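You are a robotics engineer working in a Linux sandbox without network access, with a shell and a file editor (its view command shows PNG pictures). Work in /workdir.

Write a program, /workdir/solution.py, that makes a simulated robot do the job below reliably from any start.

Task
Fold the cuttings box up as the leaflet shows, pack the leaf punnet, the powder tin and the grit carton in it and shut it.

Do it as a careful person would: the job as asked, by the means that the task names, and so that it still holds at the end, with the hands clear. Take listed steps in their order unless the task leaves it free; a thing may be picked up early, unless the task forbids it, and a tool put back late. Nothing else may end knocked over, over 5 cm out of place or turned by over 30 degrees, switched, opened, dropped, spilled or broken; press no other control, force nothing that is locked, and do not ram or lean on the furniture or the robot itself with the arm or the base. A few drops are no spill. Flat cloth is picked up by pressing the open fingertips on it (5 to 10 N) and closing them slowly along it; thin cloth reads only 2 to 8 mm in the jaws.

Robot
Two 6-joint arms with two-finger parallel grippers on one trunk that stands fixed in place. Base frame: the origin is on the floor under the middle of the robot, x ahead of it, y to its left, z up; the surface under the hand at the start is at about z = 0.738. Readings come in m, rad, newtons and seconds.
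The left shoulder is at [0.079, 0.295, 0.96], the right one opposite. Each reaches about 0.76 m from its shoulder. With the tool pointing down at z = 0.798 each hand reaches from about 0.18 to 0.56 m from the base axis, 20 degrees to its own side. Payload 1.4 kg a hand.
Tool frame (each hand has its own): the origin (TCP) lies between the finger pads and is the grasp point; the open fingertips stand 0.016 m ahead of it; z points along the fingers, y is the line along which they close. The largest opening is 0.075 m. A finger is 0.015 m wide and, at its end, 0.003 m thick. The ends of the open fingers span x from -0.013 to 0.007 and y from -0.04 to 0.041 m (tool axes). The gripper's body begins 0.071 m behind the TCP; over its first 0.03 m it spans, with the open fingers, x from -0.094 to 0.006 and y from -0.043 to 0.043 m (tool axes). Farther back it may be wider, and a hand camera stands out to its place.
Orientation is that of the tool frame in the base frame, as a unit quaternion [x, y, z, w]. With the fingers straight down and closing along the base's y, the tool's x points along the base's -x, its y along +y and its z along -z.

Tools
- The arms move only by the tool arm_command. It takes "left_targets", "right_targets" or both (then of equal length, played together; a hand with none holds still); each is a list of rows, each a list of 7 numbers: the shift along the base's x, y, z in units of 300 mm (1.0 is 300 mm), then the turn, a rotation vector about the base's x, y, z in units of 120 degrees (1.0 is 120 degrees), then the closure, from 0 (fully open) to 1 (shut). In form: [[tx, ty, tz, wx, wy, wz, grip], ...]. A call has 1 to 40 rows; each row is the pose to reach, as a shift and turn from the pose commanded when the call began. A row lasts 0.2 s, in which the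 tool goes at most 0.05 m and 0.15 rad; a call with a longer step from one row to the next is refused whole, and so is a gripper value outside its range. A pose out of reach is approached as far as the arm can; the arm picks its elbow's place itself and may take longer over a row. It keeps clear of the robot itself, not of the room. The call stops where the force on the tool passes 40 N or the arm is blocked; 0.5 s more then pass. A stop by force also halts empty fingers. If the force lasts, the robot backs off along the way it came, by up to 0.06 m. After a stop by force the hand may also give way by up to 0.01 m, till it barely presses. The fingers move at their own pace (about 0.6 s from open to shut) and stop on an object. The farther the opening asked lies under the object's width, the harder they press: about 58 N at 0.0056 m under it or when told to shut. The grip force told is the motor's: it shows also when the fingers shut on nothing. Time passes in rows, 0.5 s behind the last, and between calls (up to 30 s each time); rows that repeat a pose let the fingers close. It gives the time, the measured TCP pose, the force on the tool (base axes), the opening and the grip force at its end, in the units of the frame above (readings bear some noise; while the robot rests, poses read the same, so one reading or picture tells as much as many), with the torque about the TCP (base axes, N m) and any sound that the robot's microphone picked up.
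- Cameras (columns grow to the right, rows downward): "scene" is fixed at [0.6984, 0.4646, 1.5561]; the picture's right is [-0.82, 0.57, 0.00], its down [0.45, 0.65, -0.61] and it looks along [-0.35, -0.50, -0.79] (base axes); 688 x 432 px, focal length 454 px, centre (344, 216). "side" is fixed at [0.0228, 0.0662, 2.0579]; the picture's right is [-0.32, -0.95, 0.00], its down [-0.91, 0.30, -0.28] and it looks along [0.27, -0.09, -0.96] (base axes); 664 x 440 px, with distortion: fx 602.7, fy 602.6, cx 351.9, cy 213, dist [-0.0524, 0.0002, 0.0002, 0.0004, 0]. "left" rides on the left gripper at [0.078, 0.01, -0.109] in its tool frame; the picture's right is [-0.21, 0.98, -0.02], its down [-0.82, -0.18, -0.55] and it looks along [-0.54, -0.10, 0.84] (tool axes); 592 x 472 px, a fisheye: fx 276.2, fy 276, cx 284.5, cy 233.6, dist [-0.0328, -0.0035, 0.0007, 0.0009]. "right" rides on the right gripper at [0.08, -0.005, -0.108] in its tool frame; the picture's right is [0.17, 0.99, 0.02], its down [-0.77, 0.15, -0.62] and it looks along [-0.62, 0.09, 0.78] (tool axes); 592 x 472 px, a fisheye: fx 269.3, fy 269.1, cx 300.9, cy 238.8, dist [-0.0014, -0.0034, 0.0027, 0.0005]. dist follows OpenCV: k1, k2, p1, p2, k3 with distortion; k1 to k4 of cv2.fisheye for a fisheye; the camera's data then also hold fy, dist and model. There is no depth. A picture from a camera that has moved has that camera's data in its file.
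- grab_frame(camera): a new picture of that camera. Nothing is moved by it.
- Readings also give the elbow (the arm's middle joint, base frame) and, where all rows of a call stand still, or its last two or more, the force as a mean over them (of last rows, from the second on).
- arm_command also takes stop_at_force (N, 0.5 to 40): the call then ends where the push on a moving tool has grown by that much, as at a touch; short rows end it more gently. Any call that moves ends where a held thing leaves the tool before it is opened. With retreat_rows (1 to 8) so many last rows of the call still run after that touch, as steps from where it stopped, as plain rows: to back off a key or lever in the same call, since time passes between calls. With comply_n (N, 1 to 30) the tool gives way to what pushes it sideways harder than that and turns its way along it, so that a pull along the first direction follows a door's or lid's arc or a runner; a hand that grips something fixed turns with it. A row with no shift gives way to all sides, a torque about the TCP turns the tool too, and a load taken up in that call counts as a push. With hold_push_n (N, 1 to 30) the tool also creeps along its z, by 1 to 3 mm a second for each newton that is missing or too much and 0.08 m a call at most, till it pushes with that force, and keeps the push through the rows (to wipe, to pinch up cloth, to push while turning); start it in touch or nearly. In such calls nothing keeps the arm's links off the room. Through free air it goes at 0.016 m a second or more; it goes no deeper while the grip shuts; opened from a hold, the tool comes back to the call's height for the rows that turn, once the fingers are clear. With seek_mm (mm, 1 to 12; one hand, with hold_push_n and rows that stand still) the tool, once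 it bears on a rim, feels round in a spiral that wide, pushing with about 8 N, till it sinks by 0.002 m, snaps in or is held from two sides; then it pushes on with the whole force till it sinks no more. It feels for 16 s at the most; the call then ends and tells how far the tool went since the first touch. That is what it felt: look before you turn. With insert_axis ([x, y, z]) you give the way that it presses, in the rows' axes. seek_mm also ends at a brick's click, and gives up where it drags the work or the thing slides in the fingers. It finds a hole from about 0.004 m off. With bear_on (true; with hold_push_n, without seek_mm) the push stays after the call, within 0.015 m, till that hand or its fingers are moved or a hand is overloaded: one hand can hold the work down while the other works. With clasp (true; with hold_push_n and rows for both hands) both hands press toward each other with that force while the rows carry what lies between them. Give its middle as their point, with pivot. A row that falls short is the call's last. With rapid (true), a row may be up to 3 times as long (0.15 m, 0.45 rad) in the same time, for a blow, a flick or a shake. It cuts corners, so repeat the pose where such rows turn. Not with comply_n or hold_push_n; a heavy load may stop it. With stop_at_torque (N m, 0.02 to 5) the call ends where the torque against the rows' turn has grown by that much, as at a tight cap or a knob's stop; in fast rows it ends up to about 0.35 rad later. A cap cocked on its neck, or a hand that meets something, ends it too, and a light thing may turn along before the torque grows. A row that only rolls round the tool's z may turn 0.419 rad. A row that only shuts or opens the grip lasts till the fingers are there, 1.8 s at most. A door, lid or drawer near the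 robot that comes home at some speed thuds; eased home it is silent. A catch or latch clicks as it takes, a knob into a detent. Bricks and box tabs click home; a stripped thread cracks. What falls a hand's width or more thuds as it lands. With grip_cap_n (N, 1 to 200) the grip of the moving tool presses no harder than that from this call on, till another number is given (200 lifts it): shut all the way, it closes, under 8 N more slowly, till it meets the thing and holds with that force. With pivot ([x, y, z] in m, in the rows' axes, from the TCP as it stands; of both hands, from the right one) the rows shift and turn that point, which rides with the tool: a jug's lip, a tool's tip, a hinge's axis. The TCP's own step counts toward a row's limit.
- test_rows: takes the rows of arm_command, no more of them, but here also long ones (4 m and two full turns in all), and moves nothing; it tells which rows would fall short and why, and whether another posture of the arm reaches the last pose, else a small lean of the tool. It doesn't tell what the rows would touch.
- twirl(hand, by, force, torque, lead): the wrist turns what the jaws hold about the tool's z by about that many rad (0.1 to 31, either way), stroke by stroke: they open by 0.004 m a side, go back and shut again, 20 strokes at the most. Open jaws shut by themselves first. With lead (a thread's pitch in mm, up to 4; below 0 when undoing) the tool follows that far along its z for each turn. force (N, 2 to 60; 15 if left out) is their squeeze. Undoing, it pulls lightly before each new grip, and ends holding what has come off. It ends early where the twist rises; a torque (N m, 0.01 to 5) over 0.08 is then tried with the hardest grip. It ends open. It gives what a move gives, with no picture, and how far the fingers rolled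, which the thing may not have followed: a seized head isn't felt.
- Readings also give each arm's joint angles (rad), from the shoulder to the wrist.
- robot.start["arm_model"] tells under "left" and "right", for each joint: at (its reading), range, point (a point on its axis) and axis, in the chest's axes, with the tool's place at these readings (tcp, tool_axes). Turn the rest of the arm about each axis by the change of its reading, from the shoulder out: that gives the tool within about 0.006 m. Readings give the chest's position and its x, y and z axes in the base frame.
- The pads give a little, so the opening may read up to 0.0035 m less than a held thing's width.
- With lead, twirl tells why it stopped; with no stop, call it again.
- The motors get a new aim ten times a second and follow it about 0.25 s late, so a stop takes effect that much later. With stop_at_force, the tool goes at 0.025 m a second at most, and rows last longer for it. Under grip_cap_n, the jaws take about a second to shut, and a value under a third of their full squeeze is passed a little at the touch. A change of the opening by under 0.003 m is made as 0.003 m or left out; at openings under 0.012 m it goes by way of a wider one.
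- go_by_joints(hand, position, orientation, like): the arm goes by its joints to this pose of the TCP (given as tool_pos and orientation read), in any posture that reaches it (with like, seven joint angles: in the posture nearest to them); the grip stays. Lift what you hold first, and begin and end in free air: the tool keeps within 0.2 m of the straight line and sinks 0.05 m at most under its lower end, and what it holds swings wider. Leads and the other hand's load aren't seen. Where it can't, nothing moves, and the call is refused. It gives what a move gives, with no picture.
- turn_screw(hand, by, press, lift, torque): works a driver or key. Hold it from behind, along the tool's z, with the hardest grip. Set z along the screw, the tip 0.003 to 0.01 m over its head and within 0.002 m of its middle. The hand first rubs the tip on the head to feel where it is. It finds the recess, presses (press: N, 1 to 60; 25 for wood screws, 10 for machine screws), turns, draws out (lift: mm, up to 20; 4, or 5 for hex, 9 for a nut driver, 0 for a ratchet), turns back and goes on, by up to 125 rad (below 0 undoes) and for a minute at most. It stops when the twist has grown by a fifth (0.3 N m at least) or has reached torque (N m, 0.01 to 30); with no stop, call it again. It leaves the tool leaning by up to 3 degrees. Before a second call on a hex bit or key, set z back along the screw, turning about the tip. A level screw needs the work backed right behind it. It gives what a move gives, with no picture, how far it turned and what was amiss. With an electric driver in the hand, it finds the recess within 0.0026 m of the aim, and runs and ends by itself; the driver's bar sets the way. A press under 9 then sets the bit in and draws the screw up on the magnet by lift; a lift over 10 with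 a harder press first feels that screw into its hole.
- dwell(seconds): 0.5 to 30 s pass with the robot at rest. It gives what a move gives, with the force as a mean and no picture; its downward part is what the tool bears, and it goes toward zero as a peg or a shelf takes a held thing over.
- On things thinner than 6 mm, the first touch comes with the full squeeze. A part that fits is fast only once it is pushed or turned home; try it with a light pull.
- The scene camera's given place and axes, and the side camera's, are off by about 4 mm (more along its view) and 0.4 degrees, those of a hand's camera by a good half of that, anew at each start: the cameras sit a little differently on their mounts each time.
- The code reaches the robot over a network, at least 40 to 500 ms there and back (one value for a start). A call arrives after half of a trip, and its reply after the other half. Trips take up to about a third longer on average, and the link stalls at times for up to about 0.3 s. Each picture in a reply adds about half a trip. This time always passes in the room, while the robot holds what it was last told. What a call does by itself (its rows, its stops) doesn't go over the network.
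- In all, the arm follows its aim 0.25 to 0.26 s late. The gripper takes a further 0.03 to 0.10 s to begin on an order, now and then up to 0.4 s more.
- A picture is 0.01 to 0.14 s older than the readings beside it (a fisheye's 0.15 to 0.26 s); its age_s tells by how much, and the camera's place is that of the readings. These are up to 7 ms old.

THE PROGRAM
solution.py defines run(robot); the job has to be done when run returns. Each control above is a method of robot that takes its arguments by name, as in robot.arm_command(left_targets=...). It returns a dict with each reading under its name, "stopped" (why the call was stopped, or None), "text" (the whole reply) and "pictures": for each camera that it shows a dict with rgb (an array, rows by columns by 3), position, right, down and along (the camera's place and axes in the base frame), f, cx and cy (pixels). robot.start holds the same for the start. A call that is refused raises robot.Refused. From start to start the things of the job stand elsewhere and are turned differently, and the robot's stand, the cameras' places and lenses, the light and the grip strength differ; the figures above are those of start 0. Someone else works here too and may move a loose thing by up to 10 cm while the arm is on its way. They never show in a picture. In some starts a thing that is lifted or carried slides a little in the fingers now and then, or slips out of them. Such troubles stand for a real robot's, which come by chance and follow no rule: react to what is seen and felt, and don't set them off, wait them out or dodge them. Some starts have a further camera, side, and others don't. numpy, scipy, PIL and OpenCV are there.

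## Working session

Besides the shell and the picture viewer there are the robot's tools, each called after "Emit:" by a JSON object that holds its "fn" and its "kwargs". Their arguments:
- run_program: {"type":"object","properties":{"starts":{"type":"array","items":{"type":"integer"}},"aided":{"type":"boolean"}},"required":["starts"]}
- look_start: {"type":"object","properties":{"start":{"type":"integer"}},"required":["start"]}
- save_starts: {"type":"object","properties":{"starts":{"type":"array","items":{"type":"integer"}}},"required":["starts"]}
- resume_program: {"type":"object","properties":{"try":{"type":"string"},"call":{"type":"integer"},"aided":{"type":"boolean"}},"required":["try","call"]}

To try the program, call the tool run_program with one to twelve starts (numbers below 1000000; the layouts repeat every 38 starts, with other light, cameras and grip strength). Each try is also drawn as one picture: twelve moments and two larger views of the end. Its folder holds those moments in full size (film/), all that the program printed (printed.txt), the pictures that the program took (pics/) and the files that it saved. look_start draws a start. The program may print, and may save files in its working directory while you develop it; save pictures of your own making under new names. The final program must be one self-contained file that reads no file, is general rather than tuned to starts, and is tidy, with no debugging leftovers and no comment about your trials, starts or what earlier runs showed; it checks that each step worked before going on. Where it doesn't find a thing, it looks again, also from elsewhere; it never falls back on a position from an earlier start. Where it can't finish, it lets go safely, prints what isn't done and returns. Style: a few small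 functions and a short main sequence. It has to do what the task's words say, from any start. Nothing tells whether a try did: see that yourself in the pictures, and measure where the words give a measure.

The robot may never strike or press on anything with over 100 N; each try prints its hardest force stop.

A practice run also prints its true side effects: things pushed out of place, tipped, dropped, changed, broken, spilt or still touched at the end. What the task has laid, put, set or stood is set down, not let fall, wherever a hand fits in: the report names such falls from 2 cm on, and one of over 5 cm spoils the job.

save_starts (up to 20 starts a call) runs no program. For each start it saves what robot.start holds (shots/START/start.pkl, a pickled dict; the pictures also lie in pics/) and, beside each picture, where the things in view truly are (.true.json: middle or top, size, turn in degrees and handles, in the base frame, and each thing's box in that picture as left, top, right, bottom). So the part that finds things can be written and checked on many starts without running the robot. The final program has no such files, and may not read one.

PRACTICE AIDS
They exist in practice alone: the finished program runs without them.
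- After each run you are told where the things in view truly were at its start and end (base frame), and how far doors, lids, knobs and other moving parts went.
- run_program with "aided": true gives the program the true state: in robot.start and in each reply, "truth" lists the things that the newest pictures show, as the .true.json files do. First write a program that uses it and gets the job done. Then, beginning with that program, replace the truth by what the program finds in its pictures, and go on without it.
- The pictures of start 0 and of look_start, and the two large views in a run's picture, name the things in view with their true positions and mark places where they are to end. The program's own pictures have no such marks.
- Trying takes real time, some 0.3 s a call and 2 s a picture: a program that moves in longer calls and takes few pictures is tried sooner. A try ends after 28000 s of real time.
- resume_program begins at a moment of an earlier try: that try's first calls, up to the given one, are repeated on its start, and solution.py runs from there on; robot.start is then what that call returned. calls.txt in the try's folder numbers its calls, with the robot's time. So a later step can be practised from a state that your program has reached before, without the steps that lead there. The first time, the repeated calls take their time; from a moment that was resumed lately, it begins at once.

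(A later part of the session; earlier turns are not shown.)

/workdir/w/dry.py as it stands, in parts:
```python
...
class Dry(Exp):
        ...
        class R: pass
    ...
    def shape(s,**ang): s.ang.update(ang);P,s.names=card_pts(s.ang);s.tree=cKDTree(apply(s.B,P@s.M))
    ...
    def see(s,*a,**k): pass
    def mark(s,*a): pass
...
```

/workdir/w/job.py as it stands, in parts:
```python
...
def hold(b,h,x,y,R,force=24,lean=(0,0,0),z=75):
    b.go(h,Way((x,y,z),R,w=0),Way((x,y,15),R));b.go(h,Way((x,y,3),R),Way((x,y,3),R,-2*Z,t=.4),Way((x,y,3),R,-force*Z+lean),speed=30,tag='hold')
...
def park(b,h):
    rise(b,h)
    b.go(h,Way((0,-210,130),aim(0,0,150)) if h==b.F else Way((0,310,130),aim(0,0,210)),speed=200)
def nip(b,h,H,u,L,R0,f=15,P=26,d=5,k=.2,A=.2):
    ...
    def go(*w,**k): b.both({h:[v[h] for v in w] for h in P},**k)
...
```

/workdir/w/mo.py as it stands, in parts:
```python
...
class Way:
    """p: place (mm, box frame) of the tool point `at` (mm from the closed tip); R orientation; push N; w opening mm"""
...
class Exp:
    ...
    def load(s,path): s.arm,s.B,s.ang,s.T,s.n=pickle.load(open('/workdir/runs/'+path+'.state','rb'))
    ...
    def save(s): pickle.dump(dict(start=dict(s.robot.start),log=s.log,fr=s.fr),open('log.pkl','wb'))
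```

```bash
cd /workdir && cat w/mo.py && cat w/lib.py
```

```text
"""experiment harness, second version: joint space feed-forward; poses are tip frames in box coordinates (mm)"""
from lib import *
import os
from exp import calib,grav,TIP,KP,I
from cam import load,boxframe
np.set_printoptions(suppress=True,linewidth=200)
X,Y,Z=np.eye(3)
FRIC=np.array([3.5,8,8,5,4,4])/1000
LAG=np.array([0,0,0,.09,.09,.09])
def turn(axis,deg): return rot(np.asarray(axis,float)*np.radians(deg))
class Way:
    """p: place (mm, box frame) of the tool point `at` (mm from the closed tip); R orientation; push N; w opening mm"""
    def __init__(s,p,R,push=(0,0,0),w=None,at=(0,0,0),t=0):
        s.t=t;s.p=np.array(p,float);s.R=R;s.push=np.array(push,float);s.w=w;s.at=np.array(at,float)
class Arm(Kin):
    def __init__(s,start,h,x):
        super().__init__(start,h);s.h=h;s.x=x;s.drag=np.zeros(6);s.w=start[h+'_width']*1000
        O=pose(s.pt[0]);s.base=O@step(I,x[1])@inv(O)
        s.note(start);s.sync()
    def note(s,r):
        s.read=read(r,s.h);s.q=s.ik(s.read,np.array(r[s.h+'_joint angles'])[J])
        s.force=np.array(r.get(s.h+'_mean force',r[s.h+'_contact_force']));s.width=r[s.h+'_width']*1000
    def trueq(s,q): return q+s.x[0]+s.x[3]*grav(s,q)
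    def true(s,q=None): return s.base@s.fk(s.trueq(s.q if q is None else q))@pose(TIP)
    def sync(s): s.cmd=s.read;s.goal=s.true();s.qg=s.q;s.push=np.zeros(3)
    def solve(s,T,q):
        t=s.ik(inv(s.base)@T@pose(-TIP),q+s.x[0]);return t-s.x[0]-s.x[3]*grav(s,t-s.x[0])
class Exp:
    def __init__(s,robot,start=None):
        if start is None: start=int(os.getcwd().split('start')[-1].split('_')[0])
        s.robot=robot;s.r=robot.start;d,T=load(start);s.B=pose(*boxframe(T));s.B[2,3]-=0.0015
        s.arm={h:Arm({**d,**robot.start},h,calib(start,h)) for h in HANDS};s.ang={};s.f=open('log.txt','w');s.n=0;s.log=[];s.fr=[];s.T={}
        s.s=1 if s.B[0,0]<0 else -1;s.F,s.K=HANDS[::s.s];s.M=np.diag([s.s,1,1.]);s.N=np.diag([1.,s.s,1])
    def mark(s,name):
        pickle.dump((s.arm,s.B,s.ang,s.T,s.n),open(name+'.state','wb'));s.say('MARK',name,s.n)
    def load(s,path): s.arm,s.B,s.ang,s.T,s.n=pickle.load(open('/workdir/runs/'+path+'.state','rb'))
    def wait(s,t): s.truth(s.robot.dwell(seconds=t));s.n+=1
    def say(s,*a): print(*a,file=s.f,flush=True)
    def now(s,h,at=(0,0,0)): return apply(inv(s.B)@s.arm[h].true(),s.N@np.array(at)/1000)@s.M*1000
    def go(s,h,*ways,**k): return s.both({h:ways},**k)
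    def both(s,paths,speed=120,spin=35,hold=0,tag='',**k):
        rows={h:[] for h in paths}
        for ways in zip(*paths.values()):
            legs=[]
            for h,w in zip(paths,ways):
                w=Way(s.M@w.p,s.M@w.R@s.N,s.M@w.push,w.w,s.N@w.at,w.t)
                a=s.arm[h];A=a.goal@pose(w.at/1000);legs.append((a,w,A,gap(A,s.B@pose(w.p/1000,w.R)),a.push,s.B[:3,:3]@w.push))
            n=1+int(max(max(np.linalg.norm(d[:3])*5000/speed,np.degrees(np.linalg.norm(d[3:]))*5/spin,np.linalg.norm(f1-f0)/4,w.t*5,0 if w.w in(None,a.w) else 2+abs(w.w-a.w)/9) for a,w,A,d,f0,f1 in legs)-1e-6)
            for a,w,A,d,f0,f1 in legs:
                if w.w is not None:a.w=w.w
                for t in np.arange(1,n+1)/n:
                    a.goal=step(A,d*t)@pose(-w.at/1000);a.push=f0+t*(f1-f0)
                    q=a.solve(a.goal,a.qg);dq=q-a.qg;a.qg=q
                    a.drag=np.clip(a.drag+dq/0.002,-1,1)
                    if t==1 and ((q<a.range[:,0]).any() or (q>a.range[:,1]).any()): s.say('  LIMIT',a.h,q.round(2))
                    rows[a.h].append([q+a.jac(q)[1].T@np.r_[a.push,np.cross(a.goal[:3,:3]@(TIP+w.at/1000),a.push)]/KP+FRIC*a.drag,dq,a.w])
        for h in rows:
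            R=rows[h];R+=[[R[-1][0],np.zeros(6),R[-1][2]]]*hold
            rows[h]=[(s.arm[h].fk(q+(LAG*(dq+R[i+1][1])/0.4 if i+1<len(R) and i%40<39 else 0)),w) for i,(q,dq,w) in enumerate(R)]
        for i in range(0,len(rows[h]),40):
            a={h+'_targets':[[*(gap(s.arm[h].cmd,T)/np.repeat([0.3,np.radians(120)],3)),float(np.clip(1-w/75,0,1))] for T,w in rows[h][i:i+40]] for h in rows}
            s.r=s.robot.arm_command(**a,rapid=any((np.linalg.norm(np.diff(np.r_[np.zeros((1,7)),v],axis=0)[:,:6].reshape(-1,2,3),axis=2)>[.048/.3,0.145/2.095]).any() for v in a.values()),**k);s.n+=1
            for h in rows: s.arm[h].cmd=rows[h][i:i+40][-1][0]
            for a in s.arm.values(): a.note(s.r)
            extra=[l for l in s.r['text'].split('\n') if not l.startswith(('left_','right_','chest','clock','left joints','right joints','stops so far'))]
            if extra: s.say('   call',s.n,extra)
            if 'out of reach' in s.r['text']: raise RuntimeError(extra)
            if s.r['stopped']:
                for a in s.arm.values(): a.sync()
                break
        s.truth(s.r)
        for h in paths:
            a=s.arm[h];w=paths[h][-1]
            s.fr.append((h,a.q-a.qg,a.drag,a.push))
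            s.say(s.n,tag,h[0],'want',w.p.round().astype(int),'off',(s.now(h,w.at)-w.p).round().astype(int),'F',(a.force@s.B[:3,:3]@s.M).round().astype(int),'w',round(a.width,1),s.angs())
    def truth(s,r):
        if r.get('truth'): s.T.update(things(r['truth']));s.ang.update(true_angles(r['truth']))
    def angs(s):
        old=getattr(s,'told',{});t={k:v for k,v in s.ang.items() if abs(v-old.get(k,0))>0.9};s.told={**old,**t}
        return ' '.join(f'{k}={v:.0f}' for k,v in t.items())
    def see(s,*cams,update=False):
        fresh={}
        for c in cams:
            r=s.robot.grab_frame(camera=c);s.n+=1;s.truth(r);fresh.update(things(r['truth']))
            s.log.append(dict(n=s.n,cam=c,pic=r['pictures'][c],truth=r.get('truth'),r={k:v for k,v in s.r.items() if k!='pictures'}))
        t=s.T.get('cuttings box')
        if t:
            c=np.array(t['centre']);yaw=t['yaw']
            s.say(s.n,'   box',(apply(inv(s.B),c)*1000).round(0),yaw,t.get('tilt'),s.angs())
            if update:
                PP=panel_poses(s.ang);A=[(0,0,0)];W=[c]
                for n,t in fresh.items():
                    k=TN.get(n[13:])
                    if k in('front','back','lid','flap','top','inner','sideR','sideL'): A.append(apply(PP[k],np.r_[PANELS[k][1],0]/1000));W.append(t['pivot'])
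                A=np.array(A)[:,:2]@[1,1j];W=np.array(W)[:,:2]@[1,1j]
                a=np.angle(((W-W.mean())*np.conj(A-A.mean())).sum()+.003*np.exp(1j*np.radians(yaw)));o=W.mean()-A.mean()*np.exp(1j*a)
                s.B=pose([o.real,o.imag,s.B[2,3]],rot([0,0,a]))
    def save(s): pickle.dump(dict(start=dict(s.robot.start),log=s.log,fr=s.fr),open('log.pkl','wb'))
import numpy as np, cv2, pickle
from scipy.spatial.transform import Rotation as Rot
from cam import project
HANDS=('left','right')
def unit(v):
    v=np.asarray(v,float); return v/np.linalg.norm(v,axis=-1,keepdims=True)
def pose(p=(0,0,0),R=None):
    T=np.eye(4); T[:3,3]=p
    if R is not None: T[:3,:3]=R
    return T
def rot(v): return cv2.Rodrigues(np.asarray(v,float))[0]
def rotvec(R): return Rot.from_matrix(R[:3,:3]).as_rotvec()
def hinge(p,a,ang):
    R=rot(np.asarray(a,float)*ang); return pose(p-R@p,R)
def apply(T,P): return np.asarray(P)@T[:3,:3].T+T[:3,3]
inv=np.linalg.inv
def gap(A,B): return np.r_[B[:3,3]-A[:3,3],rotvec(B[:3,:3]@A[:3,:3].T)]
def step(A,d): return pose(A[:3,3]+d[:3],rot(d[3:])@A[:3,:3])
J=[0,1,3,4,5,6]
class Kin:
    def __init__(s,start,h):
        m=start['arm_model'][h]
        s.at=np.array(m['at'])[J]; s.range=np.array(m['range'])[J]
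        o=np.array(start['chest position'])
        s.pt=np.array(m['point'])[J]+o; s.ax=unit(np.array(m['axis'])[J])
        s.home=pose(np.array(m['tcp'])+o,Rot.from_matrix(np.array(m['tool_axes']).T).as_matrix())
    def chain(s,q):
        T=np.eye(4);L=[]
        for p,a,d in zip(s.pt,s.ax,q-s.at):
            T=T@hinge(p,a,d);L.append(T)
        return np.array(L)
    def fk(s,q): return s.chain(q)[-1]@s.home
    def jac(s,q):
        L=s.chain(q);T=L[-1]@s.home
        a=np.einsum('nij,nj->ni',L[:,:3,:3],s.ax);p=np.einsum('nij,nj->ni',L[:,:3,:3],s.pt)+L[:,:3,3]
        return T,np.r_[np.cross(a,T[:3,3]-p).T,a.T]
    def ik(s,G,q):
        q=np.array(q,float)
        for _ in range(40):
            T,Jm=s.jac(q);e=gap(T,G)
            if np.abs(e).max()<1e-5:break
            d=np.linalg.solve(Jm.T@Jm+1e-5*np.eye(6),Jm.T@e);q+=d/max(1,np.abs(d).max()/0.4)
        return q
def mirror(p): return [(-x,y) for x,y in p[::-1]]
def sym(p): return p+mirror(p)
PANELS={'base':(None,(0,0),(1,0),sym([(81.5,-69),(81.5,69)])),
 'front':('base',(0,-69),(-1,0),sym([(83,-120.2),(83,-69)])),
 'top':('front',(0,-120.2),(-1,0),sym([(79,-127),(79,-120.2)])),
 'inner':('top',(0,-127),(-1,0),sym([(28,-175),(30,-178),(60,-178),(62,-175),(75.5,-175),(79,-127)])),
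 'back':('base',(0,69),(1,0),sym([(81.5,69),(81.5,120)])),
 'lid':('back',(0,120),(1,0),sym([(77,120),(77,248)])),
 'flap':('lid',(0,248),(1,0),sym([(72,248),(60.5,291)]))}
for s,n in((1,'R'),(-1,'L')):
    f=(lambda p:p) if s>0 else mirror
    PANELS['side'+n]=('base',(s*81.5,0),(0,-s),f([(81.5,-66),(132.6,-66),(132.6,65.6),(81.5,65.6)]))
    PANELS['fear'+n]=('side'+n,(0,-66),(-1,0),f([(84.5,-126),(121,-126),(130.5,-108),(130.5,-66),(84.5,-66)]))
    PANELS['bear'+n]=('side'+n,(0,65.6),(1,0),f([(84.5,65.6),(130.5,65.6),(130.5,106),(121,124),(84.5,124)]))
    PANELS['wing'+n]=('lid',(s*77,0),(0,-s),f([(77,125),(94,133),(104,145),(120,173),(120,225),(77,241)]))
def panel_poses(ang):
    T={}
    for n,(par,p,a,_) in PANELS.items():
        T[n]=np.eye(4) if par is None else T[par]@hinge(np.array([*p,0])/1000,[*a,0],np.radians(ang.get(n,0)))
    return T
TN={'front wall':'front','wall top':'top','inner wall':'inner','back wall':'back','lid':'lid','lid flap':'flap'}
for a,b in(('right','R'),('left','L')):
    TN.update({a+' side':'side'+b,a+' front ear':'fear'+b,a+' back ear':'bear'+b,a+' lid wing':'wing'+b})
def things(tr): return {t['name']:t for t in (tr['things'] if isinstance(tr,dict) else tr)}
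def true_angles(tr): return {TN[n[13:]]:t['now'] for n,t in things(tr).items() if n[13:] in TN}
OUT=np.array(sym([(28,-175),(30,-178),(60,-178),(62,-175),(75.5,-175),(79,-127),(84.5,-126),(121,-126),(130.5,-108),(130.5,-66),(132.6,-66),(132.6,66),(130.5,66),(130.5,106),(121,124),(84.5,124),(77,125),(94,133),(104,145),(120,173),(120,225),(77,241),(77,248),(72,248),(60.5,291)]))/1000
def campose(c): return pose(c['position'],Rot.from_matrix(np.stack([c['right'],c['down'],c['along']],1)).as_matrix())
def withpose(c,T): return {**c,'position':T[:3,3],'right':T[:3,0],'down':T[:3,1],'along':T[:3,2]}
def sample(im,uv):
    sh=uv.shape[:-1];uv=uv.reshape(len(uv),-1,2).astype(np.float32)
    return cv2.remap(im,uv[...,0],uv[...,1],cv2.INTER_LINEAR).reshape(sh+im.shape[2:])
def outline_pts():
    P=[];N=[];E=[]
    for k,(a,b) in enumerate(zip(OUT,np.roll(OUT,-1,0))):
        L=np.linalg.norm(b-a);n=int(L/0.004)
        if L<0.01:continue
        for t in np.linspace(0.003/L,1-0.003/L,n):
            P.append([*(a+t*(b-a)),0]);N.append([(b-a)[1]/L,-(b-a)[0]/L,0]);E.append(k)
    return np.array(P),np.array(N),np.array(E)
def fit_flat(c,C,reach=(40,30,20,12,6,4,4),dbg=None):
    """C: camera pose in box frame"""
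    im=cv2.GaussianBlur(c['rgb'].astype(np.float32),(0,0),0.8)
    lg=np.log(im+8);rg=lg[...,0]-lg[...,1];gb=lg[...,1]-lg[...,2]
    P0,N,E=outline_pts()
    uv=project(withpose(c,C),P0*0.6);ins=sample(np.dstack([rg,gb]),uv[:,None])[:,0]
    card=np.median(ins[ins.sum(1)>=np.percentile(ins.sum(1),70)],0)
    uv=project(withpose(c,C),P0+N*0.03);o=sample(np.dstack([rg,gb]),uv[:,None])[:,0]
    green=np.median(o[o[:,0]<=np.percentile(o[:,0],30)],0)
    isc=(np.hypot(rg-card[0],gb-card[1])<0.13).astype(np.float32);isg=(np.hypot(rg-green[0],gb-green[1])<0.17).astype(np.float32)
    for r in reach:
        cc=withpose(c,C)
        P=P0+[0,0,0.0015]
        uv=project(cc,P);t=project(cc,P+np.cross([0,0,1],N)*1e-3)-uv;n=unit(np.stack([t[:,1],-t[:,0]],1))
        n*=np.sign(((project(cc,P+N*1e-3)-uv)*n).sum(1))[:,None]
        s=np.arange(-r-8,r+8.01,0.5);G=uv[:,None]+s[None,:,None]*n[:,None]
        a=sample(isc,G);b=sample(isg,G);red=sample(im[...,0],G)
        g=(red[:,14:-18]-red[:,18:-14])*(a[:,8:-24]>.5)*(a[:,4:-28]>.5)*(b[:,28:-4]>.5)
        k=g.argmax(1);ok=g.max(1)>8;d=s[16:-16][k]
        if ok.sum()<20: return C,0,9
        for it in range(3):
            u0=project(withpose(c,C),P)
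            res=d-((u0-uv)*n).sum(1)
            Jm=np.stack([((project(withpose(c,step(C,e*1e-5)),P)-u0)*n).sum(1)/1e-5 for e in np.eye(6)],1)
            w=ok/(1+(res/(r/5))**2)
            C=step(C,np.linalg.solve(Jm.T@(w[:,None]*Jm)+np.diag([1,1,1,.01,.01,.01])*(r/4)**4*1e4,Jm.T@(w*res)))
    if dbg is not None:
        dbg.update(uv=u0,n=n,res=res,ok=ok,E=E,mm=res/((project(cc,P+N*1e-3)-uv)*n).sum(1),P=P,N=N)
    good=ok&(abs(res)<1.5)
    return C,good.sum(),res[good].std()
def aim(az,tilt,roll):
    """fingers lean by tilt towards heading az; roll = heading of the tool's -x (the gripper's back)"""
    a,t,r=np.radians([az,tilt,roll])
    return rot(np.array([np.sin(a),-np.cos(a),0])*t)@rot([0,0,r])@np.diag([-1.,1,-1])
def read(r,h): return pose(r[h+'_tool_pos'],Rot.from_quat(r[h+'_orientation']).as_matrix())
class Bot:
    def __init__(s,robot):
        s.robot=robot;s.r=robot.start
        s.cmd={h:read(s.r,h) for h in HANDS};s.grip={h:float(np.clip(1-s.r[h+'_width']/0.075,0,1)) for h in HANDS}
        s.log=[];s.f=open('log.txt','w');s.n=0
    def say(s,*a): print(*a,file=s.f,flush=True)
    def q(s,h): return np.array(s.r[h+'_joint angles'])[J]
    def play(s,paths,speed=0.15,grip={},hold=0,**k):
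        """paths: hand -> list of poses (equal length)"""
        rows={h:[] for h in paths};last=dict(s.cmd);s.grip.update(grip)
        for i in range(len(next(iter(paths.values())))):
            d={h:gap(last[h],paths[h][i]) for h in paths}
            n=int(max(max(np.linalg.norm(v[:3])/(0.2*speed),np.linalg.norm(v[3:])/0.14) for v in d.values()))+1
            for h in paths:
                rows[h]+=[step(last[h],d[h]*j/n) for j in range(1,n+1)];last[h]=paths[h][i]
        for h in rows: rows[h]+=[rows[h][-1]]*hold
        for i in range(0,len(rows[h]),40):
            a={h+'_targets':[[*(gap(s.cmd[h],T)/np.repeat([0.3,np.radians(120)],3)),s.grip[h]] for T in rows[h][i:i+40]] for h in rows}
            s.r=s.robot.arm_command(**a,**k);s.n+=1
            for h in rows: s.cmd[h]=rows[h][i:i+40][-1]
            extra=[l for l in s.r['text'].split('\n') if not l.startswith(('left_','right_','chest','clock','left joints','right joints','stops so far'))]
            if extra: s.say('   call',s.n,extra)
            if s.r['stopped']:
                for h in rows: s.cmd[h]=read(s.r,h)
                break
        return s.r
    def pic(s,c):
        r=s.robot.grab_frame(camera=c);s.n+=1;s.truth=r.get('truth')
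        s.log.append(dict(n=s.n,cam=c,pic=r['pictures'][c],truth=s.truth,r={k:v for k,v in s.r.items() if k!='pictures'},cmd=dict(s.cmd)))
        return r['pictures'][c]
    def save(s): pickle.dump(dict(start=dict(s.robot.start),log=s.log),open('log.pkl','wb'))
```

```bash
cd /workdir && cat w/exp.py && cat w/dry.py && cat w/t.py && cat w/dr; cat w/cam.py; ls w runs | head -120
```

```text
from lib import *
from cam import load,boxframe
from scipy.optimize import least_squares
import os
np.set_printoptions(suppress=True,linewidth=200)
I=np.eye(4)
def grav(K,q):
    Lk=K.chain(q);a=np.einsum('nij,nj->ni',Lk[:,:3,:3],K.ax);p=np.einsum('nij,nj->ni',Lk[:,:3,:3],K.pt)+Lk[:,:3,3]
    T=Lk[-1]@K.home
    com=[(1,(p[1]+p[2])/2,1.3),(2,(p[2]+p[3])/2,0.9),(3,(p[3]+p[4])/2,.45),(4,p[5],.35),(5,apply(T,[-.044,0,-.09]),.6)]
    return np.array([sum(m*np.cross(c-p[j],[0,0,-9.81])@a[j] for k,c,m in com if k>=j) for j in range(6)])
def true_fk(K,x,q,g=None):
    O=pose(K.pt[0]);g=grav(K,q) if g is None else g
    return O@step(I,x[1])@inv(O)@K.fk(q+x[0]+x[3]*g)
def calib(s,h):
    f=f'/workdir/w/cal_{s}_{h}.npy'
    if os.path.exists(f): return np.load(f)
    L=pickle.load(open('/workdir/w/cal1.pkl','rb'))[s,h];K=Kin(load(s)[0],h)
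    Q=[K.ik(l[1],l[0]) for l in L];G=[grav(K,q) for q in Q]
    def res(x):
        x=x.reshape(4,6)
        r=np.array([gap(true_fk(K,x,q,g)@step(I,x[2]),l[2]) for q,g,l in zip(Q,G,L)])
        return np.r_[(r*[1e3,1e3,1e3,200,200,200]).ravel(),x[0]/0.05,x[1]/[.01,.01,.01,.02,.02,.02],x[2]/[.003,.003,.003,.005,.005,.005],x[3]/.01]
    x=least_squares(res,np.zeros(24),x_scale=.01,loss='soft_l1').x.reshape(4,6);np.save(f,x);return x
TIP=np.array([-0.0005,0,0.0158]);KP=np.array([80,80,80,10,10,10.])
class Exp(Bot):
    def __init__(s,robot,start):
        super().__init__(robot);d,T=load(start);s.B=pose(*boxframe(T));s.B[2,3]-=0.0015
        s.K={h:Kin(d,h) for h in HANDS};s.x={h:calib(start,h) for h in HANDS};s.ang={}
    def P(s,p,az=0,tilt=0,roll=0,tip=TIP):
        R=aim(az,tilt,roll);return s.B@pose(np.array(p)/1000-R@tip,R)
    def tocmd(s,h,T,push=None):
        K=s.K[h];C=T;q=s.q(h)
        for _ in range(3):
            q=K.ik(C,q);C=step(C,gap(true_fk(K,s.x[h],q),T))
        if (q<K.range[:,0]).any() or (q>K.range[:,1]).any(): s.say('  LIMIT',h,q.round(2))
        if push is not None: C=K.fk(q+K.jac(q)[1][:3].T@(s.B[:3,:3]@np.array(push,float))/KP)
        return C
    def now(s,h): K=s.K[h];return inv(s.B)@true_fk(K,s.x[h],K.ik(read(s.r,h),s.q(h)))
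    def go(s,h,*T,grip=None,tag='',push=None,**k):
        s.play({h:[s.tocmd(h,t,push) for t in T]},grip={} if grip is None else {h:grip},**k)
        s.say(s.n,tag,h[0],'want',(apply(inv(s.B)@T[-1],TIP)*1000).round(1),'is',(apply(s.now(h),TIP)*1000).round(1),'F',(np.array(s.r.get(h+'_mean force',s.r[h+'_contact_force']))@s.B[:3,:3]).round(1),'w',s.r[h+'_width'])
    def see(s,*cams,update=False):
        for c in cams:
            s.pic(c);s.ang.update(true_angles(s.truth));t=things(s.truth).get('cuttings box')
        if t:
            c=np.array(t['centre']);yaw=t['yaw']
            s.say(s.n,'   box',(apply(inv(s.B),c)*1000).round(0),yaw,t.get('tilt'),{k:v for k,v in s.ang.items() if abs(v)>0.5})
            if update: s.B=pose([*c[:2],s.B[2,3]],rot([0,0,np.radians(yaw)]))
if __name__=='__main__':
    for s in(0,8,23):
        for h in HANDS: calib(s,h)
"""dry run: steps through the scripted goals, reports clearances and joint margins"""
from mo import *
from scipy.spatial import cKDTree
from functools import lru_cache
def box_pts(x,y,z,d=8):
    g=[np.linspace(a,b,2+int((b-a)/d)) for a,b in(x,y,z)];P=np.stack(np.meshgrid(*g,indexing='ij'),-1);m=np.ones(P.shape[:3],bool);m[1:-1,1:-1,1:-1]=0
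    return P[m]
@lru_cache(None)
def hand_pts(w):
    P=[]
    for s in(-1,1):
        for h in np.arange(0,88,5.):
            x0=max(-7-h*.84,-85);t=min(2.3+h*.27,22)
            for x in np.linspace(x0,6,2+int((6-x0)/7)):
                for y in(w/2,w/2+t): P.append((x,s*y,-h))
    f=np.array(P);b=box_pts((-94,6),(-43,43),(-117,-87))
    a=np.linspace(0,2*np.pi,24,endpoint=False)
    m=np.array([(-44+34*np.cos(t),34*np.sin(t),z) for t in a for z in np.arange(-117,-215,-8)])
    c=box_pts((66,96),(-20,20),(-142,-112));r=np.array([(x,0,-135) for x in range(-10,70,6)])
    return np.r_[f,b,m,c,r]/1000
def card_pts(ang):
    T=panel_poses(ang);P=[];N=[]
    for n,(_,_,_,poly) in PANELS.items():
        poly=np.array(poly,np.float32);lo,hi=poly.min(0),poly.max(0)
        g=[(x,y,0) for x in np.linspace(lo[0],hi[0],2+int((hi[0]-lo[0])/3)) for y in np.linspace(lo[1],hi[1],2+int((hi[1]-lo[1])/3)) if cv2.pointPolygonTest(poly,(float(x),float(y)),True)>-.1]
        P.append(apply(T[n],np.array(g)/1000)+[0,0,.0015]);N+=[n]*len(g)
    return np.concatenate(P),np.array(N)
class Dry(Exp):
    def __init__(s,start=23,at=(.378,.045),yaw=0):
        class R: pass
        r=R();r.start=load(start)[0];super().__init__(r,start)
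        s.B=pose((at[0],at[1]*s.s,s.B[2,3]),turn(Z,yaw+90+90*s.s));s.shape()
        s.quiet=True
        s.go(s.F,Way((0,-210,130),aim(0,0,150)));s.go(s.K,Way((0,310,130),aim(0,0,210)));s.quiet=False
    def shape(s,**ang): s.ang.update(ang);P,s.names=card_pts(s.ang);s.tree=cKDTree(apply(s.B,P@s.M))
    def say(s,*a): print(*a)
    def see(s,*a,**k): pass
    def mark(s,*a): pass
    def wait(s,t): pass
    def cloud(s,h):
        a=s.arm[h];L=a.chain(a.qg);p=np.einsum('nij,nj->ni',L[:,:3,:3],a.pt)+L[:,:3,3]
        return apply(a.goal,hand_pts(round(a.w))),np.r_[np.linspace(p[2],p[3],20),np.linspace(p[3],p[4],5)]
    def both(s,paths,tag='',**k):
        out={h:dict(lim=(9,0),ik=0,z=9,x=9,card=(9,'')) for h in paths};dmin=9
        for ways in zip(*paths.values()):
            legs=[]
            for h,w in zip(paths,ways):
                w=Way(s.M@w.p,s.M@w.R@s.N,s.M@w.push,w.w,s.N@w.at,w.t);a=s.arm[h];A=a.goal@pose(w.at/1000);legs.append((a,w,A,gap(A,s.B@pose(w.p/1000,w.R))))
            n=1+int(max(max(np.linalg.norm(d[:3])/.012,np.linalg.norm(d[3:])/.12) for *_,d in legs))
            for t in np.arange(1,n+1)/n:
                for a,w,A,d in legs:
                    if w.w is not None:a.w=w.w
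                    a.width=a.w or 2*abs(w.at[1])
                    a.goal=step(A,d*t)@pose(-w.at/1000);a.qg=a.ik(a.goal@pose(-TIP),a.qg);o=out[a.h]
                    q=a.qg+a.jac(a.qg)[1][:3].T@(s.B[:3,:3]@w.push*t)/KP
                    m=np.minimum(q-a.range[:,0],a.range[:,1]-q);o['lim']=min(o['lim'],(m.min(),m.argmin()+1));o['ik']=max(o['ik'],np.abs(gap(a.fk(a.qg),a.goal@pose(-TIP))).max())
                    P,_=s.cloud(a.h);o['z']=min(o['z'],P[40:,2].min()-s.B[2,3]);lowp=P[P[:,2]<.90];o['x']=min(o['x'],lowp[:,0].min() if len(lowp) else 9)
                    far=np.linalg.norm(hand_pts(round(a.w))*1000-w.at,axis=1)>22
                    dd,i=s.tree.query(P[far]);j=dd.argmin()
                    if dd[j]<o['card'][0]: o['card']=(dd[j],s.names[i[j]]+str((hand_pts(round(a.w))[far][j]*1000).round().astype(int)))
                (A,a),(B,b)=s.cloud('left'),s.cloud('right');tA=cKDTree(A);tB=cKDTree(B)
                dmin=min(dmin,tA.query(B,distance_upper_bound=.06)[0].min(),tA.query(b)[0].min()-.038,tB.query(a)[0].min()-.038,np.linalg.norm(a[:,None]-b,axis=2).min()-.076)
        if not s.quiet:
            for h,o in out.items():
                print(f"{tag:7s}{'F' if h==s.F else 'K'} arms {dmin*1000:4.0f}  j{o['lim'][1]} {np.degrees(o['lim'][0]):4.0f}  xmin {o['x']:.3f} card {o['card'][0]*1000:3.0f} {o['card'][1]}"+('  IK!' if o['ik']>1e-3 else ''))
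        return dmin,out
from dry import *
from job import *
b=Dry();F,K=b.F,b.K
sides(b)
b.shape(sideL=90,sideR=90,fearL=90,fearR=90,bearL=90,bearR=90);ears(b)
python t.py | awk '$0~/IK/ || $0~/j[1-6] +-/ || $0~/arms +[12]?[0-9] /'
import numpy as np, cv2, pickle, json, glob
def project(c,P):
    P=np.asarray(P,float)-np.asarray(c['position'])
    x,y,z=P@np.asarray(c['right']),P@np.asarray(c['down']),P@np.asarray(c['along'])
    m=c.get('model'); k=c.get('dist')
    if m=='fisheye':
        r=np.hypot(x,y)+1e-12; t=np.arctan2(r,z)
        td=t*(1+k[0]*t**2+k[1]*t**4+k[2]*t**6+k[3]*t**8)
        a,b=x/r*td,y/r*td
    else:
        a,b=x/z,y/z
        if k is not None:
            r2=a*a+b*b; g=1+k[0]*r2+k[1]*r2**2+k[4]*r2**3
            a,b=a*g+2*k[2]*a*b+k[3]*(r2+2*a*a), b*g+k[2]*(r2+2*b*b)+2*k[3]*a*b
    return np.stack([c['cx']+c['f']*a,c['cy']+c.get('fy',c['f'])*b],-1)
def load(s):
    d=pickle.load(open(f'/workdir/shots/{s}/start.pkl','rb'))
    T={}
    for f in glob.glob(f'/workdir/shots/{s}/pics/*.true.json'):
        for t in json.load(open(f))['things']: T[t['name']]=t
    return d,T
def boxframe(T):
    b=T['cuttings box']; c=np.array(T['cuttings box']['centre'])
    yaw=np.radians(b['yaw'])
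    if 'cuttings box lid flap' in T and 'cuttings box inner wall' in T:
        v=np.array(T['cuttings box lid flap']['handles'][0])+T['cuttings box lid flap']['pivot']-np.array(T['cuttings box inner wall']['handles'][0])-T['cuttings box inner wall']['pivot']
        yaw=np.arctan2(v[1],v[0])-np.pi/2
    R=np.array([[np.cos(yaw),-np.sin(yaw),0],[np.sin(yaw),np.cos(yaw),0],[0,0,1]])
    return c,R
runs:
003_start0
004_start0
004_start23
004_start8
005_start0
006_start0
007_start0
008_start0
009_start0
010_start0
011_start0
012_start0
013_start0
014_start0
015_start23
016_start23
017_start23
018_start23
019_start23
020_start23
021_start23
022_start23
023_start23
024_start23
024_start8
025_start23
026_start23
027_start23
028_start23
029_start23
030_start23
030_start8
031_start23
031_start8
032_start23
032_start8
033_start23
033_start8
034_start23
034_start8
035_start23
035_start8
036_start23
036_start8
037_start23
037_start8

w:
__pycache__
a.png
b.png
cal1.pkl
cal1.py
cal2.py
cal_0_left.npy
cal_0_right.npy
cal_23_left.npy
cal_23_right.npy
cal_8_left.npy
cal_8_right.npy
cam.py
dr
dry.py
exp.py
fr.py
geo.py
geo2.py
job.py
kp.py
lib.py
log.txt
mo.py
mont.py
survey.py
t.py
tipshape.py
top.py
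```

```bash
cd /workdir && ls runs/037_start23 runs/037_start23/pics runs/037_start23/film && ./lg 037 | tail -30
```

```text
runs/037_start23:
calls.txt
drag.state
ears.state
film
film.png
log.pkl
log.txt
nipped.state
pics
printed.txt
sides.state
solution.py

runs/037_start23/film:
00_0s.png
01_17s.png
02_41s.png
03_56s.png
04_74s.png
05_99s.png
06_119s.png
07_142s.png
08_174s.png
09_184s.png
10_222s.png
11_248s.png

runs/037_start23/pics:
000_left.json
000_left.png
000_right.json
000_right.png
000_scene.json
000_scene.png
000_side.json
000_side.png
010_left.json
010_left.png
011_right.json
011_right.png
012_scene.json
012_scene.png
021_left.json
021_left.png
030_left.json
030_left.png
048_left.json
048_left.png
061_left.json
061_left.png
086_scene.json
086_scene.png
087_left.json
087_left.png
088_right.json
088_right.png
111_scene.json
111_scene.png
112_left.json
112_left.png
113_right.json
113_right.png
40 on125 r want [ 60 -40 35] off [-3 0 -1] F [ 7 -1 1] w 48.9 sideL=125
42 over r want [ 49 -40 25] off [-1 -1 0] F [6 0 9] w 48.9 fearL=-15 sideL=142 bearL=-15
43 free r want [ 94 -40 72] off [-1 1 2] F [ 3 -3 -1] w 48.6 fearL=-2 sideL=84 bearL=-1
45 box [ 1. -0. 1.] 2.0 0 
MARK sides 45
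48 hold l want [ 0 145 3] off [7 4 0] F [ 1 1 24] w 0.0 
50 pinch r want [ -84 -112 30] off [ 1 -1 0] F [ 6 -3 1] w 20.7 fearR=-6
51 ear45 r want [-49 -99 30] off [0 1 1] F [ 5 -4 1] w 2.5 fearR=44 sideR=90
52 ear90 r want [-36 -66 30] off [0 0 1] F [ 3 -1 2] w 2.5 fearR=89
53 ear r want [-54 -29 30] off [0 1 1] F [0 0 1] w 2.5 fearR=143
54 free r want [-36 -69 70] off [-2 -1 2] F [ 2 -1 -1] w 15.5 fearR=83 sideR=85
56 pinch r want [ 71 -111 30] off [ 2 -2 -1] F [-3 0 -1] w 20.9 fearL=7
57 ear45 r want [ 49 -99 30] off [ 1 -1 -1] F [ 2 -1 0] w 2.5 fearL=45 sideL=89
58 ear90 r want [ 36 -66 30] off [ 0 1 -1] F [ 2 -2 0] w 2.5 fearL=90
59 ear r want [ 54 -29 30] off [ 0 2 -1] F [ 0 1 -1] w 2.7 lid=2 back=-2 fearL=143
60 free r want [ 36 -69 70] off [-1 -1 2] F [ 2 0 -2] w 15.5 lid=0 back=-0 fearL=84 sideL=84
65 box [-1. -1. 1.] 1.0 0 
67 hold r want [ 0 -95 3] off [ 3 -3 -6] F [-2 1 24] w 0.0 
69 pinch l want [-84 112 30] off [ 2 -1 1] F [7 5 0] w 21.1 bearR=-6
70 ear45 l want [-49 99 30] off [-1 -2 0] F [-4 -2 0] w 2.5 sideR=90 bearR=44
71 ear90 l want [-36 66 30] off [-2 1 0] F [-9 -7 0] w 2.5 bearR=90
72 ear l want [-54 29 30] off [-1 0 0] F [-2 -1 0] w 2.5 bearR=143
73 free l want [-36 69 70] off [0 0 2] F [ 7 5 -2] w 15.5 sideR=86 bearR=84
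75 pinch l want [ 71 111 30] off [ 2 2 -1] F [5 2 1] w 20.7 bearL=6
76 ear45 l want [49 99 30] off [0 1 0] F [2 3 0] w 2.5 sideL=89 bearL=44
77 ear90 l want [36 66 30] off [ 0 -1 0] F [ 3 3 -1] w 2.5 bearL=90
78 ear l want [54 29 30] off [ 0 -3 -1] F [-1 -2 -1] w 2.5 bearL=143
79 free l want [36 69 70] off [-2 0 2] F [ 1 0 -2] w 15.5 sideL=84 bearL=84
86 box [-1. 0. 1.] 2.0 0 
MARK ears 86
```

View /workdir/start0/pics/000_scene.png

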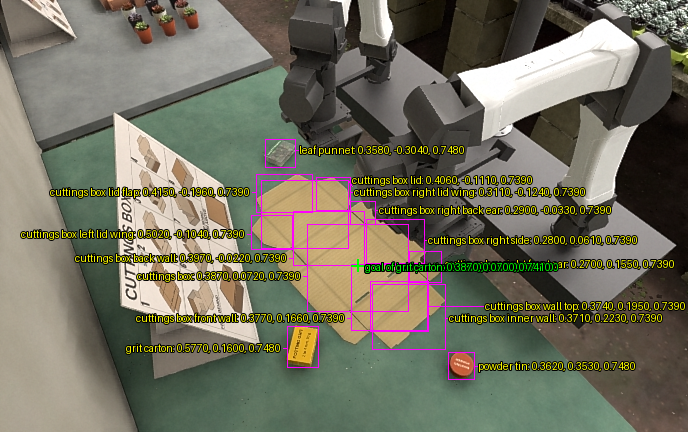

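```bash
cd /workdir && cat w/mont.py && python w/mont.py 2>&1 | head -3; cat runs/037_start23/calls.txt | tail -12
```

```text
import sys,cv2,numpy as np
def mont(files,out,cols=3,scale=1.0,labels=None):
    ims=[cv2.imread(f) if isinstance(f,str) else f for f in files]
    ims=[cv2.resize(i,None,fx=scale,fy=scale,interpolation=cv2.INTER_AREA if scale<1 else cv2.INTER_CUBIC) for i in ims]
    h=max(i.shape[0] for i in ims);w=max(i.shape[1] for i in ims)
    rows=(len(ims)+cols-1)//cols
    M=np.zeros((rows*h,cols*w,3),np.uint8)
    for k,i in enumerate(ims):
        r,c=divmod(k,cols);M[r*h:r*h+i.shape[0],c*w:c*w+i.shape[1]]=i
        if labels: cv2.putText(M,str(labels[k]),(c*w+4,r*h+18),0,0.6,(0,255,255),2)
    cv2.imwrite(out,M)
if __name__=='__main__':
    mont(sys.argv[4:],sys.argv[1],int(sys.argv[2]),float(sys.argv[3]),[f.split('/')[-1] for f in sys.argv[4:]])
Traceback (most recent call last):
  File "/workdir/w/mont.py", line 13, in <module>
    mont(sys.argv[4:],sys.argv[1],int(sys.argv[2]),float(sys.argv[3]),[f.split('/')[-1] for f in sys.argv[4:]])
75 220.3 s arm_command
76 222.2 s arm_command
77 224.7 s arm_command
78 233.4 s arm_command
79 237.5 s arm_command
80 240.3 s arm_command
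81 242.6 s arm_command
82 243.8 s arm_command
83 246.1 s arm_command
84 246.4 s grab_frame
85 247.0 s grab_frame
86 247.5 s grab_frame
```

View /workdir/runs/037_start23/pics/113_right.png

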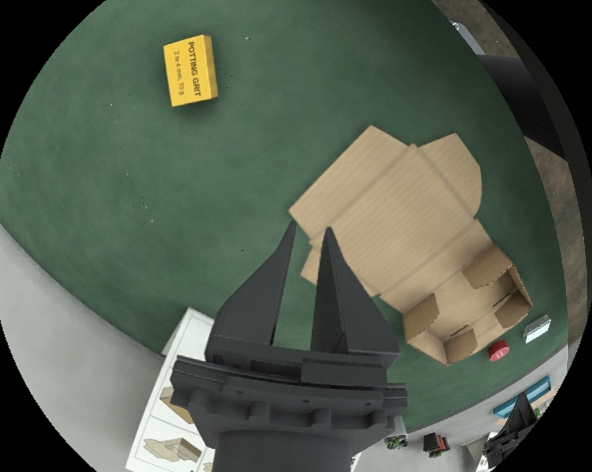

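```bash
cd /workdir && cat >> w/job.py <<'EOF'
def front(b):
    F,K=b.F,b.K;R=aim(0,0,180);sg=np.sign(R[:,1]@-Y)
    W=lambda y,z,t,w,push=(0,0),s=0,cmd=None:Way((0,y,z),aim(90,t,180),(0,*push),w if cmd is None else cmd,(0,sg*w/2,0),s)
    nip(b,F,np.array([0,-127,1.5]),-Y,48.6,R);b.see(F,update=True)
    hold(b,K,0,35,aim(-90,38,270));b.see('scene',F,K);b.mark('fnip')
    b.go(F,W(-192,40,40,42),W(-192,12,40,42),grip_cap_n=200)
    b.go(F,W(-186,3.5,40,42),W(-172,3.5,40,42),speed=30,tag='edge')
    b.go(F,W(-162,6,40,42,(3,1)),speed=30,tag='under')
    b.go(F,W(-152,38,40,42,(1,1)),speed=40,tag='lift')
    b.go(F,W(-130,62,40,42,(1.5,.7)),W(-100,78,40,42,(2,0)),speed=40,tag='lift')
    b.go(F,W(-72,80,40,42,(2,-1)),W(-72,80,40,42,(2,-1),2),speed=40,tag='lift')
    b.go(F,W(-110,85,40,42),W(-185,70,45,42),W(-185,20,50,42),tag='back');b.see('scene',F,K);b.mark('flift')
    b.go(F,W(-150,25,50,42,(1,.5)),W(-120,30,50,42,(2,0)),speed=40,tag='fork')
    b.go(F,W(-97,30,50,42,(3,-2)),speed=40,tag='fork')
    b.go(F,W(-85,36,50,42,(4,-2)),W(-70.5,40,45,42,(4,-2)),speed=30,tag='fork')
    b.go(F,W(-70.5,40,20,42,(3,-4)),W(-70.5,38,0,38,(2,-5)),speed=30,tag='over');b.see('scene',F,K)
    b.go(F,W(-70.5,25,0,28,(2,-5)),speed=30,tag='down')
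    b.go(F,W(-70.5,14,0,18,(2,-4)),speed=30,tag='down');b.see('scene',F,K)
    b.go(F,W(-70.5,14,0,10,(2,-2),3,0),speed=30,tag='lock',grip_cap_n=25);b.see('scene',F,K)
    b.go(F,W(-80,14,0,28,s=2),W(-80,80,0,28),tag='free')
    park(b,F);park(b,K);b.see('scene',F,K,update=True)
EOF
cat > w/t.py <<'EOF'
from dry import *
from job import *
b=Dry();F,K=b.F,b.K
b.shape(sideL=85,sideR=85,fearL=85,fearR=85,bearL=85,bearR=85);front(b)
EOF
cd w && python t.py; cd ..; cat > solution.py <<'EOF'
import sys;sys.path.insert(0,'/workdir/w')
from job import *
def run(robot):
    b=Exp(robot);F,K=b.F,b.K;b.load('037_start23/ears')
    front(b);b.mark('front')
    b.save()
EOF
```

```text
       F arms  335  j4   33  xmin 0.282 card  13 inner[-7 30  0]
shut   F arms  333  j4   55  xmin 0.282 card   5 inner[-11   4  -5]
nip1   F arms  275  j4   56  xmin 0.282 card   3 inner[-7 -2  0]
nip2   F arms  242  j4   48  xmin 0.282 card  10 inner[-7 -2  0]
free   F arms  257  j4   40  xmin 0.282 card   8 inner[-7 -2  0]
       K arms  132  j4   33  xmin 0.310 card  13 bearL[  6 -16 -50]
hold   K arms  156  j5   58  xmin 0.335 card  10 bearL[  6 -17 -55]
       F arms  179  j4   45  xmin 0.282 card  34 inner[-20  21 -15]
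edge   F arms  237  j5   48  xmin 0.282 card  16 inner[-20  21 -15]
under  F arms  227  j5   45  xmin 0.282 card  13 inner[-20  27 -15]
lift   F arms  204  j5   47  xmin 0.282 card  23 inner[-20  27 -15]
lift   F arms  140  j5   47  xmin 0.282 card  52 inner[-20  27 -15]
lift   F arms   57  j5   48  xmin 0.282 card  44 fearL[-20  27 -15]
back   F arms  122  j5   39  xmin 0.282 card  34 inner[-20  27 -15]
fork   F arms  185  j5   37  xmin 0.282 card  27 inner[-20  27 -15]
fork   F arms  166  j5   38  xmin 0.282 card  26 fearL[-11 -21  -5]
fork   F arms  134  j5   38  xmin 0.282 card  13 fearL[-20  21 -15]
over   F arms   23  j4   45  xmin 0.282 card  11 fearL[-20  19 -15]
down   F arms   26  j4   45  xmin 0.282 card   2 fearL[-24  14 -20]
down   F arms   31  j4   47  xmin 0.282 card   1 fearL[-36   9 -35]
lock   F arms   37  j4   49  xmin 0.282 card   2 fearL[-24   8 -20]
free   F arms   38  j4   36  xmin 0.282 card   9 fearL[-26  14 -30]
       F arms   49  j4   36  xmin 0.372 card  46 fearL[-15  14 -10]
       F arms   59  j4   31  xmin 0.360 card  49 fearL[-15 -14 -10]
       K arms  182  j5   58  xmin 0.335 card  10 bearL[  6 -17 -55]
       K arms  190  j4   32  xmin 0.314 card  53 bearR[  6   8 -20]
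```

```bash
cd /workdir && sed -i 's/hold(b,K,0,35,aim(-90,38,270));b.see/hold(b,K,0,40,aim(-90,42,270));b.see/' w/job.py
```

```text
(no output)
```

Emit:
{"fn": "resume_program", "kwargs": {"try": "037_start23", "call": 86, "aided": true}}

```text
start 23: the program ran to its end; ended at 332 s after 45 calls; force stops 0; side effects: none; picture: runs/038_start23/film.png
truly, at the start (base frame, m): cuttings box middle [0.337, 0.042, 0.733], turned -179.0 degrees; leaf punnet middle [0.285, 0.298, 0.742], turned -20.0 degrees; cuttings box inside top [0.337, 0.04, 0.735], turned -179.0 degrees; powder tin middle [0.382, 0.264, 0.743], turned 85.0 degrees; grit carton middle [0.371, -0.407, 0.742], turned 44.0 degrees; cuttings box inner wall middle [0.334, 0.194, 0.733], turned to -0.0 degrees (shut 90.0, open 0.0); cuttings box wall top middle [0.335, 0.166, 0.733], turned to -0.0 degrees (shut 90.0, open 0.0); cuttings box front wall middle [0.335, 0.137, 0.733], turned to -0.0 degrees (shut 90.0, open 0.0); cuttings box right back ear middle [0.231, -0.054, 0.733], turned to 0.0 degrees (shut 90.0, open 0.0); cuttings box left front ear middle [0.442, 0.139, 0.733], turned to -0.0 degrees (shut 90.0, open 0.0); cuttings box right lid wing middle [0.244, -0.147, 0.733], turned to 0.0 degrees (shut 90.0, open 0.0); cuttings box right front ear middle [0.228, 0.135, 0.733], turned to -0.0 degrees (shut 90.0, open 0.0); cuttings box back wall middle [0.338, -0.053, 0.733], turned to -0.0 degrees (shut 90.0, open 0.0); cuttings box lid middle [0.34, -0.142, 0.733], turned to 0.0 degrees (shut 90.0, open 0.0); cuttings box right side middle [0.23, 0.04, 0.733], turned to -0.0 degrees (shut 90.0, open 0.0); cuttings box left side middle [0.444, 0.044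, 0.733], turned to -0.0 degrees (shut 90.0, open 0.0)
truly, at the end (base frame, m): cuttings box middle [0.368, 0.048, 0.733], turned -179.0 degrees; leaf punnet middle [0.285, 0.298, 0.742], turned -20.0 degrees; cuttings box inside top [0.368, 0.046, 0.735], turned -179.0 degrees; powder tin middle [0.378, 0.256, 0.743], turned 89.0 degrees; grit carton middle [0.371, -0.407, 0.742], turned 44.0 degrees; cuttings box lid flap middle [0.371, -0.221, 0.733], turned to 0.1 degrees (shut 90.0, open 0.0); cuttings box inner wall middle [0.367, 0.2, 0.736], turned to 5.7 degrees (shut 90.0, open 0.0); cuttings box wall top middle [0.367, 0.171, 0.733], turned to 0.6 degrees (shut 90.0, open 0.0); cuttings box front wall middle [0.368, 0.143, 0.733], turned to 0.1 degrees (shut 90.0, open 0.0); cuttings box left front ear middle [0.425, 0.125, 0.761], turned to 67.0 degrees (shut 90.0, open 0.0); cuttings box right front ear middle [0.313, 0.116, 0.761], turned to 83.9 degrees (shut 90.0, open 0.0); cuttings box lid middle [0.37, -0.137, 0.733], turned to -0.0 degrees (shut 90.0, open 0.0); cuttings box right lid wing middle [0.274, -0.14, 0.733], turned to 0.1 degrees (shut 90.0, open 0.0); cuttings box left lid wing middle [0.466, -0.139, 0.733], turned to 0.1 degrees (shut 90.0, open 0.0); cuttings box right side middle [0.284, 0.047, 0.759], turned to 84.5 degrees (shut 90.0, open 0.0); cuttings box left side middle [0.452, 0.049, 0.759], turned to 85.0 degrees (shut 90.0, open 0.0)
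truly, parts that move: cuttings box inner wall turns from 90 (shut) to 0 (open) degrees: -0 at the start, -0 to 20.2 on the way, 5.7 at the end; cuttings box wall top turns from 90 (shut) to 0 (open) degrees: -0 at the start, -0 to 9.1 on the way, 0.6 at the end; cuttings box front wall turns from 90 (shut) to 0 (open) degrees: -0 at the start, -0.1 to 0.7 on the way, 0.1 at the end; cuttings box right back ear turns from 90 (shut) to 0 (open) degrees: 0 at the start, -15.9 to 142.7 on the way, 83.4 at the end; cuttings box left front ear turns from 90 (shut) to 0 (open) degrees: -0 at the start, -20.7 to 142.8 on the way, 67 at the end; cuttings box right lid wing turns from 90 (shut) to 0 (open) degrees: 0 at the start, 0 to 0.1 on the way, 0.1 at the end; cuttings box right front ear turns from 90 (shut) to 0 (open) degrees: -0 at the start, -15.9 to 143.4 on the way, 83.9 at the end; cuttings box back wall turns from 90 (shut) to 0 (open) degrees: -0 at the start, -2.6 to 0.4 on the way, 0 at the end
```

```bash
cd /workdir && ./lg; ls runs/038*/pics | grep png | tr '\n' ' '
```

```text
== runs/038_start23/log.txt
88 shut l want [ 0 -133 2] off [ 5 0 -3] F [ 1 -4 24] w 53.9 
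89 nip1 l want [ 0 -122 3] off [ 4 2 -3] F [ 1 -5 25] w 53.2 top=9 inner=10
90 nip2 l want [ 0 -122 3] off [ 4 3 -3] F [ 0 -5 24] w 51.1 inner=20
91 free l want [ 0 -122 73] off [ 1 0 -1] F [-1 0 0] w 61.9 top=1 inner=6
92 box [ 1. -1. 1.] -180.0 0 
94 hold r want [ 0 40 3] off [ 7 7 -5] F [ 1 0 24] w 0.0 
97 box [-1. -1. 1.] -180.0 0 
MARK fnip 97
99 edge l want [ 0 -172 4] off [0 6 6] F [1 1 2] w 42.0 
100 under l want [ 0 -162 6] off [ 2 13 6] F [-5 -2 -4] w 42.0 
101 lift l want [ 0 -152 38] off [-2 7 6] F [ 1 -1 -1] w 42.0 
102 lift l want [ 0 -100 78] off [-3 8 6] F [-2 0 -1] w 42.0 
103 lift l want [ 0 -72 80] off [-5 7 6] F [0 0 1] w 42.0 
104 back l want [ 0 -185 20] off [-2 1 2] F [2 0 2] w 42.0 
107 box [-1. -2. 1.] -179.0 0 
MARK flift 107
108 fork l want [ 0 -120 30] off [3 6 3] F [-2 -1 0] w 42.0 
109 fork l want [ 0 -97 30] off [3 6 0] F [-4 -1 -4] w 42.0 
110 fork l want [ 0 -70 40] off [1 9 4] F [ 1 0 -3] w 42.0 
111 over l want [ 0 -70 38] off [ -1 12 -10] F [ 5 -4 2] w 38.1 
114 box [-1. -2. 1.] -179.0 0 
115 down l want [ 0 -70 25] off [ 0 8 -11] F [-1 1 1] w 28.0 fearL=82
116 down l want [ 0 -70 14] off [ 0 9 -8] F [0 0 1] w 17.8 fearL=73
119 box [-1. -2. 1.] -179.0 0 
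120 lock l want [ 0 -70 14] off [-2 10 -4] F [-1 1 -1] w 0.0 
123 box [-1. -2. 1.] -179.0 0 
124 free l want [ 0 -80 80] off [-3 0 2] F [-6 4 -1] w 28.0 fearL=67
131 box [-1. -2. 1.] -179.0 0 
MARK front 131
114_right.png 122_left.png 125_scene.png 126_left.png 127_right.png 136_scene.png 137_left.png 138_right.png 143_scene.png 144_left.png 145_right.png 148_scene.png 149_left.png 150_right.png 152_scene.png 153_left.png 154_right.png 160_scene.png 161_left.png 162_right.png 
```

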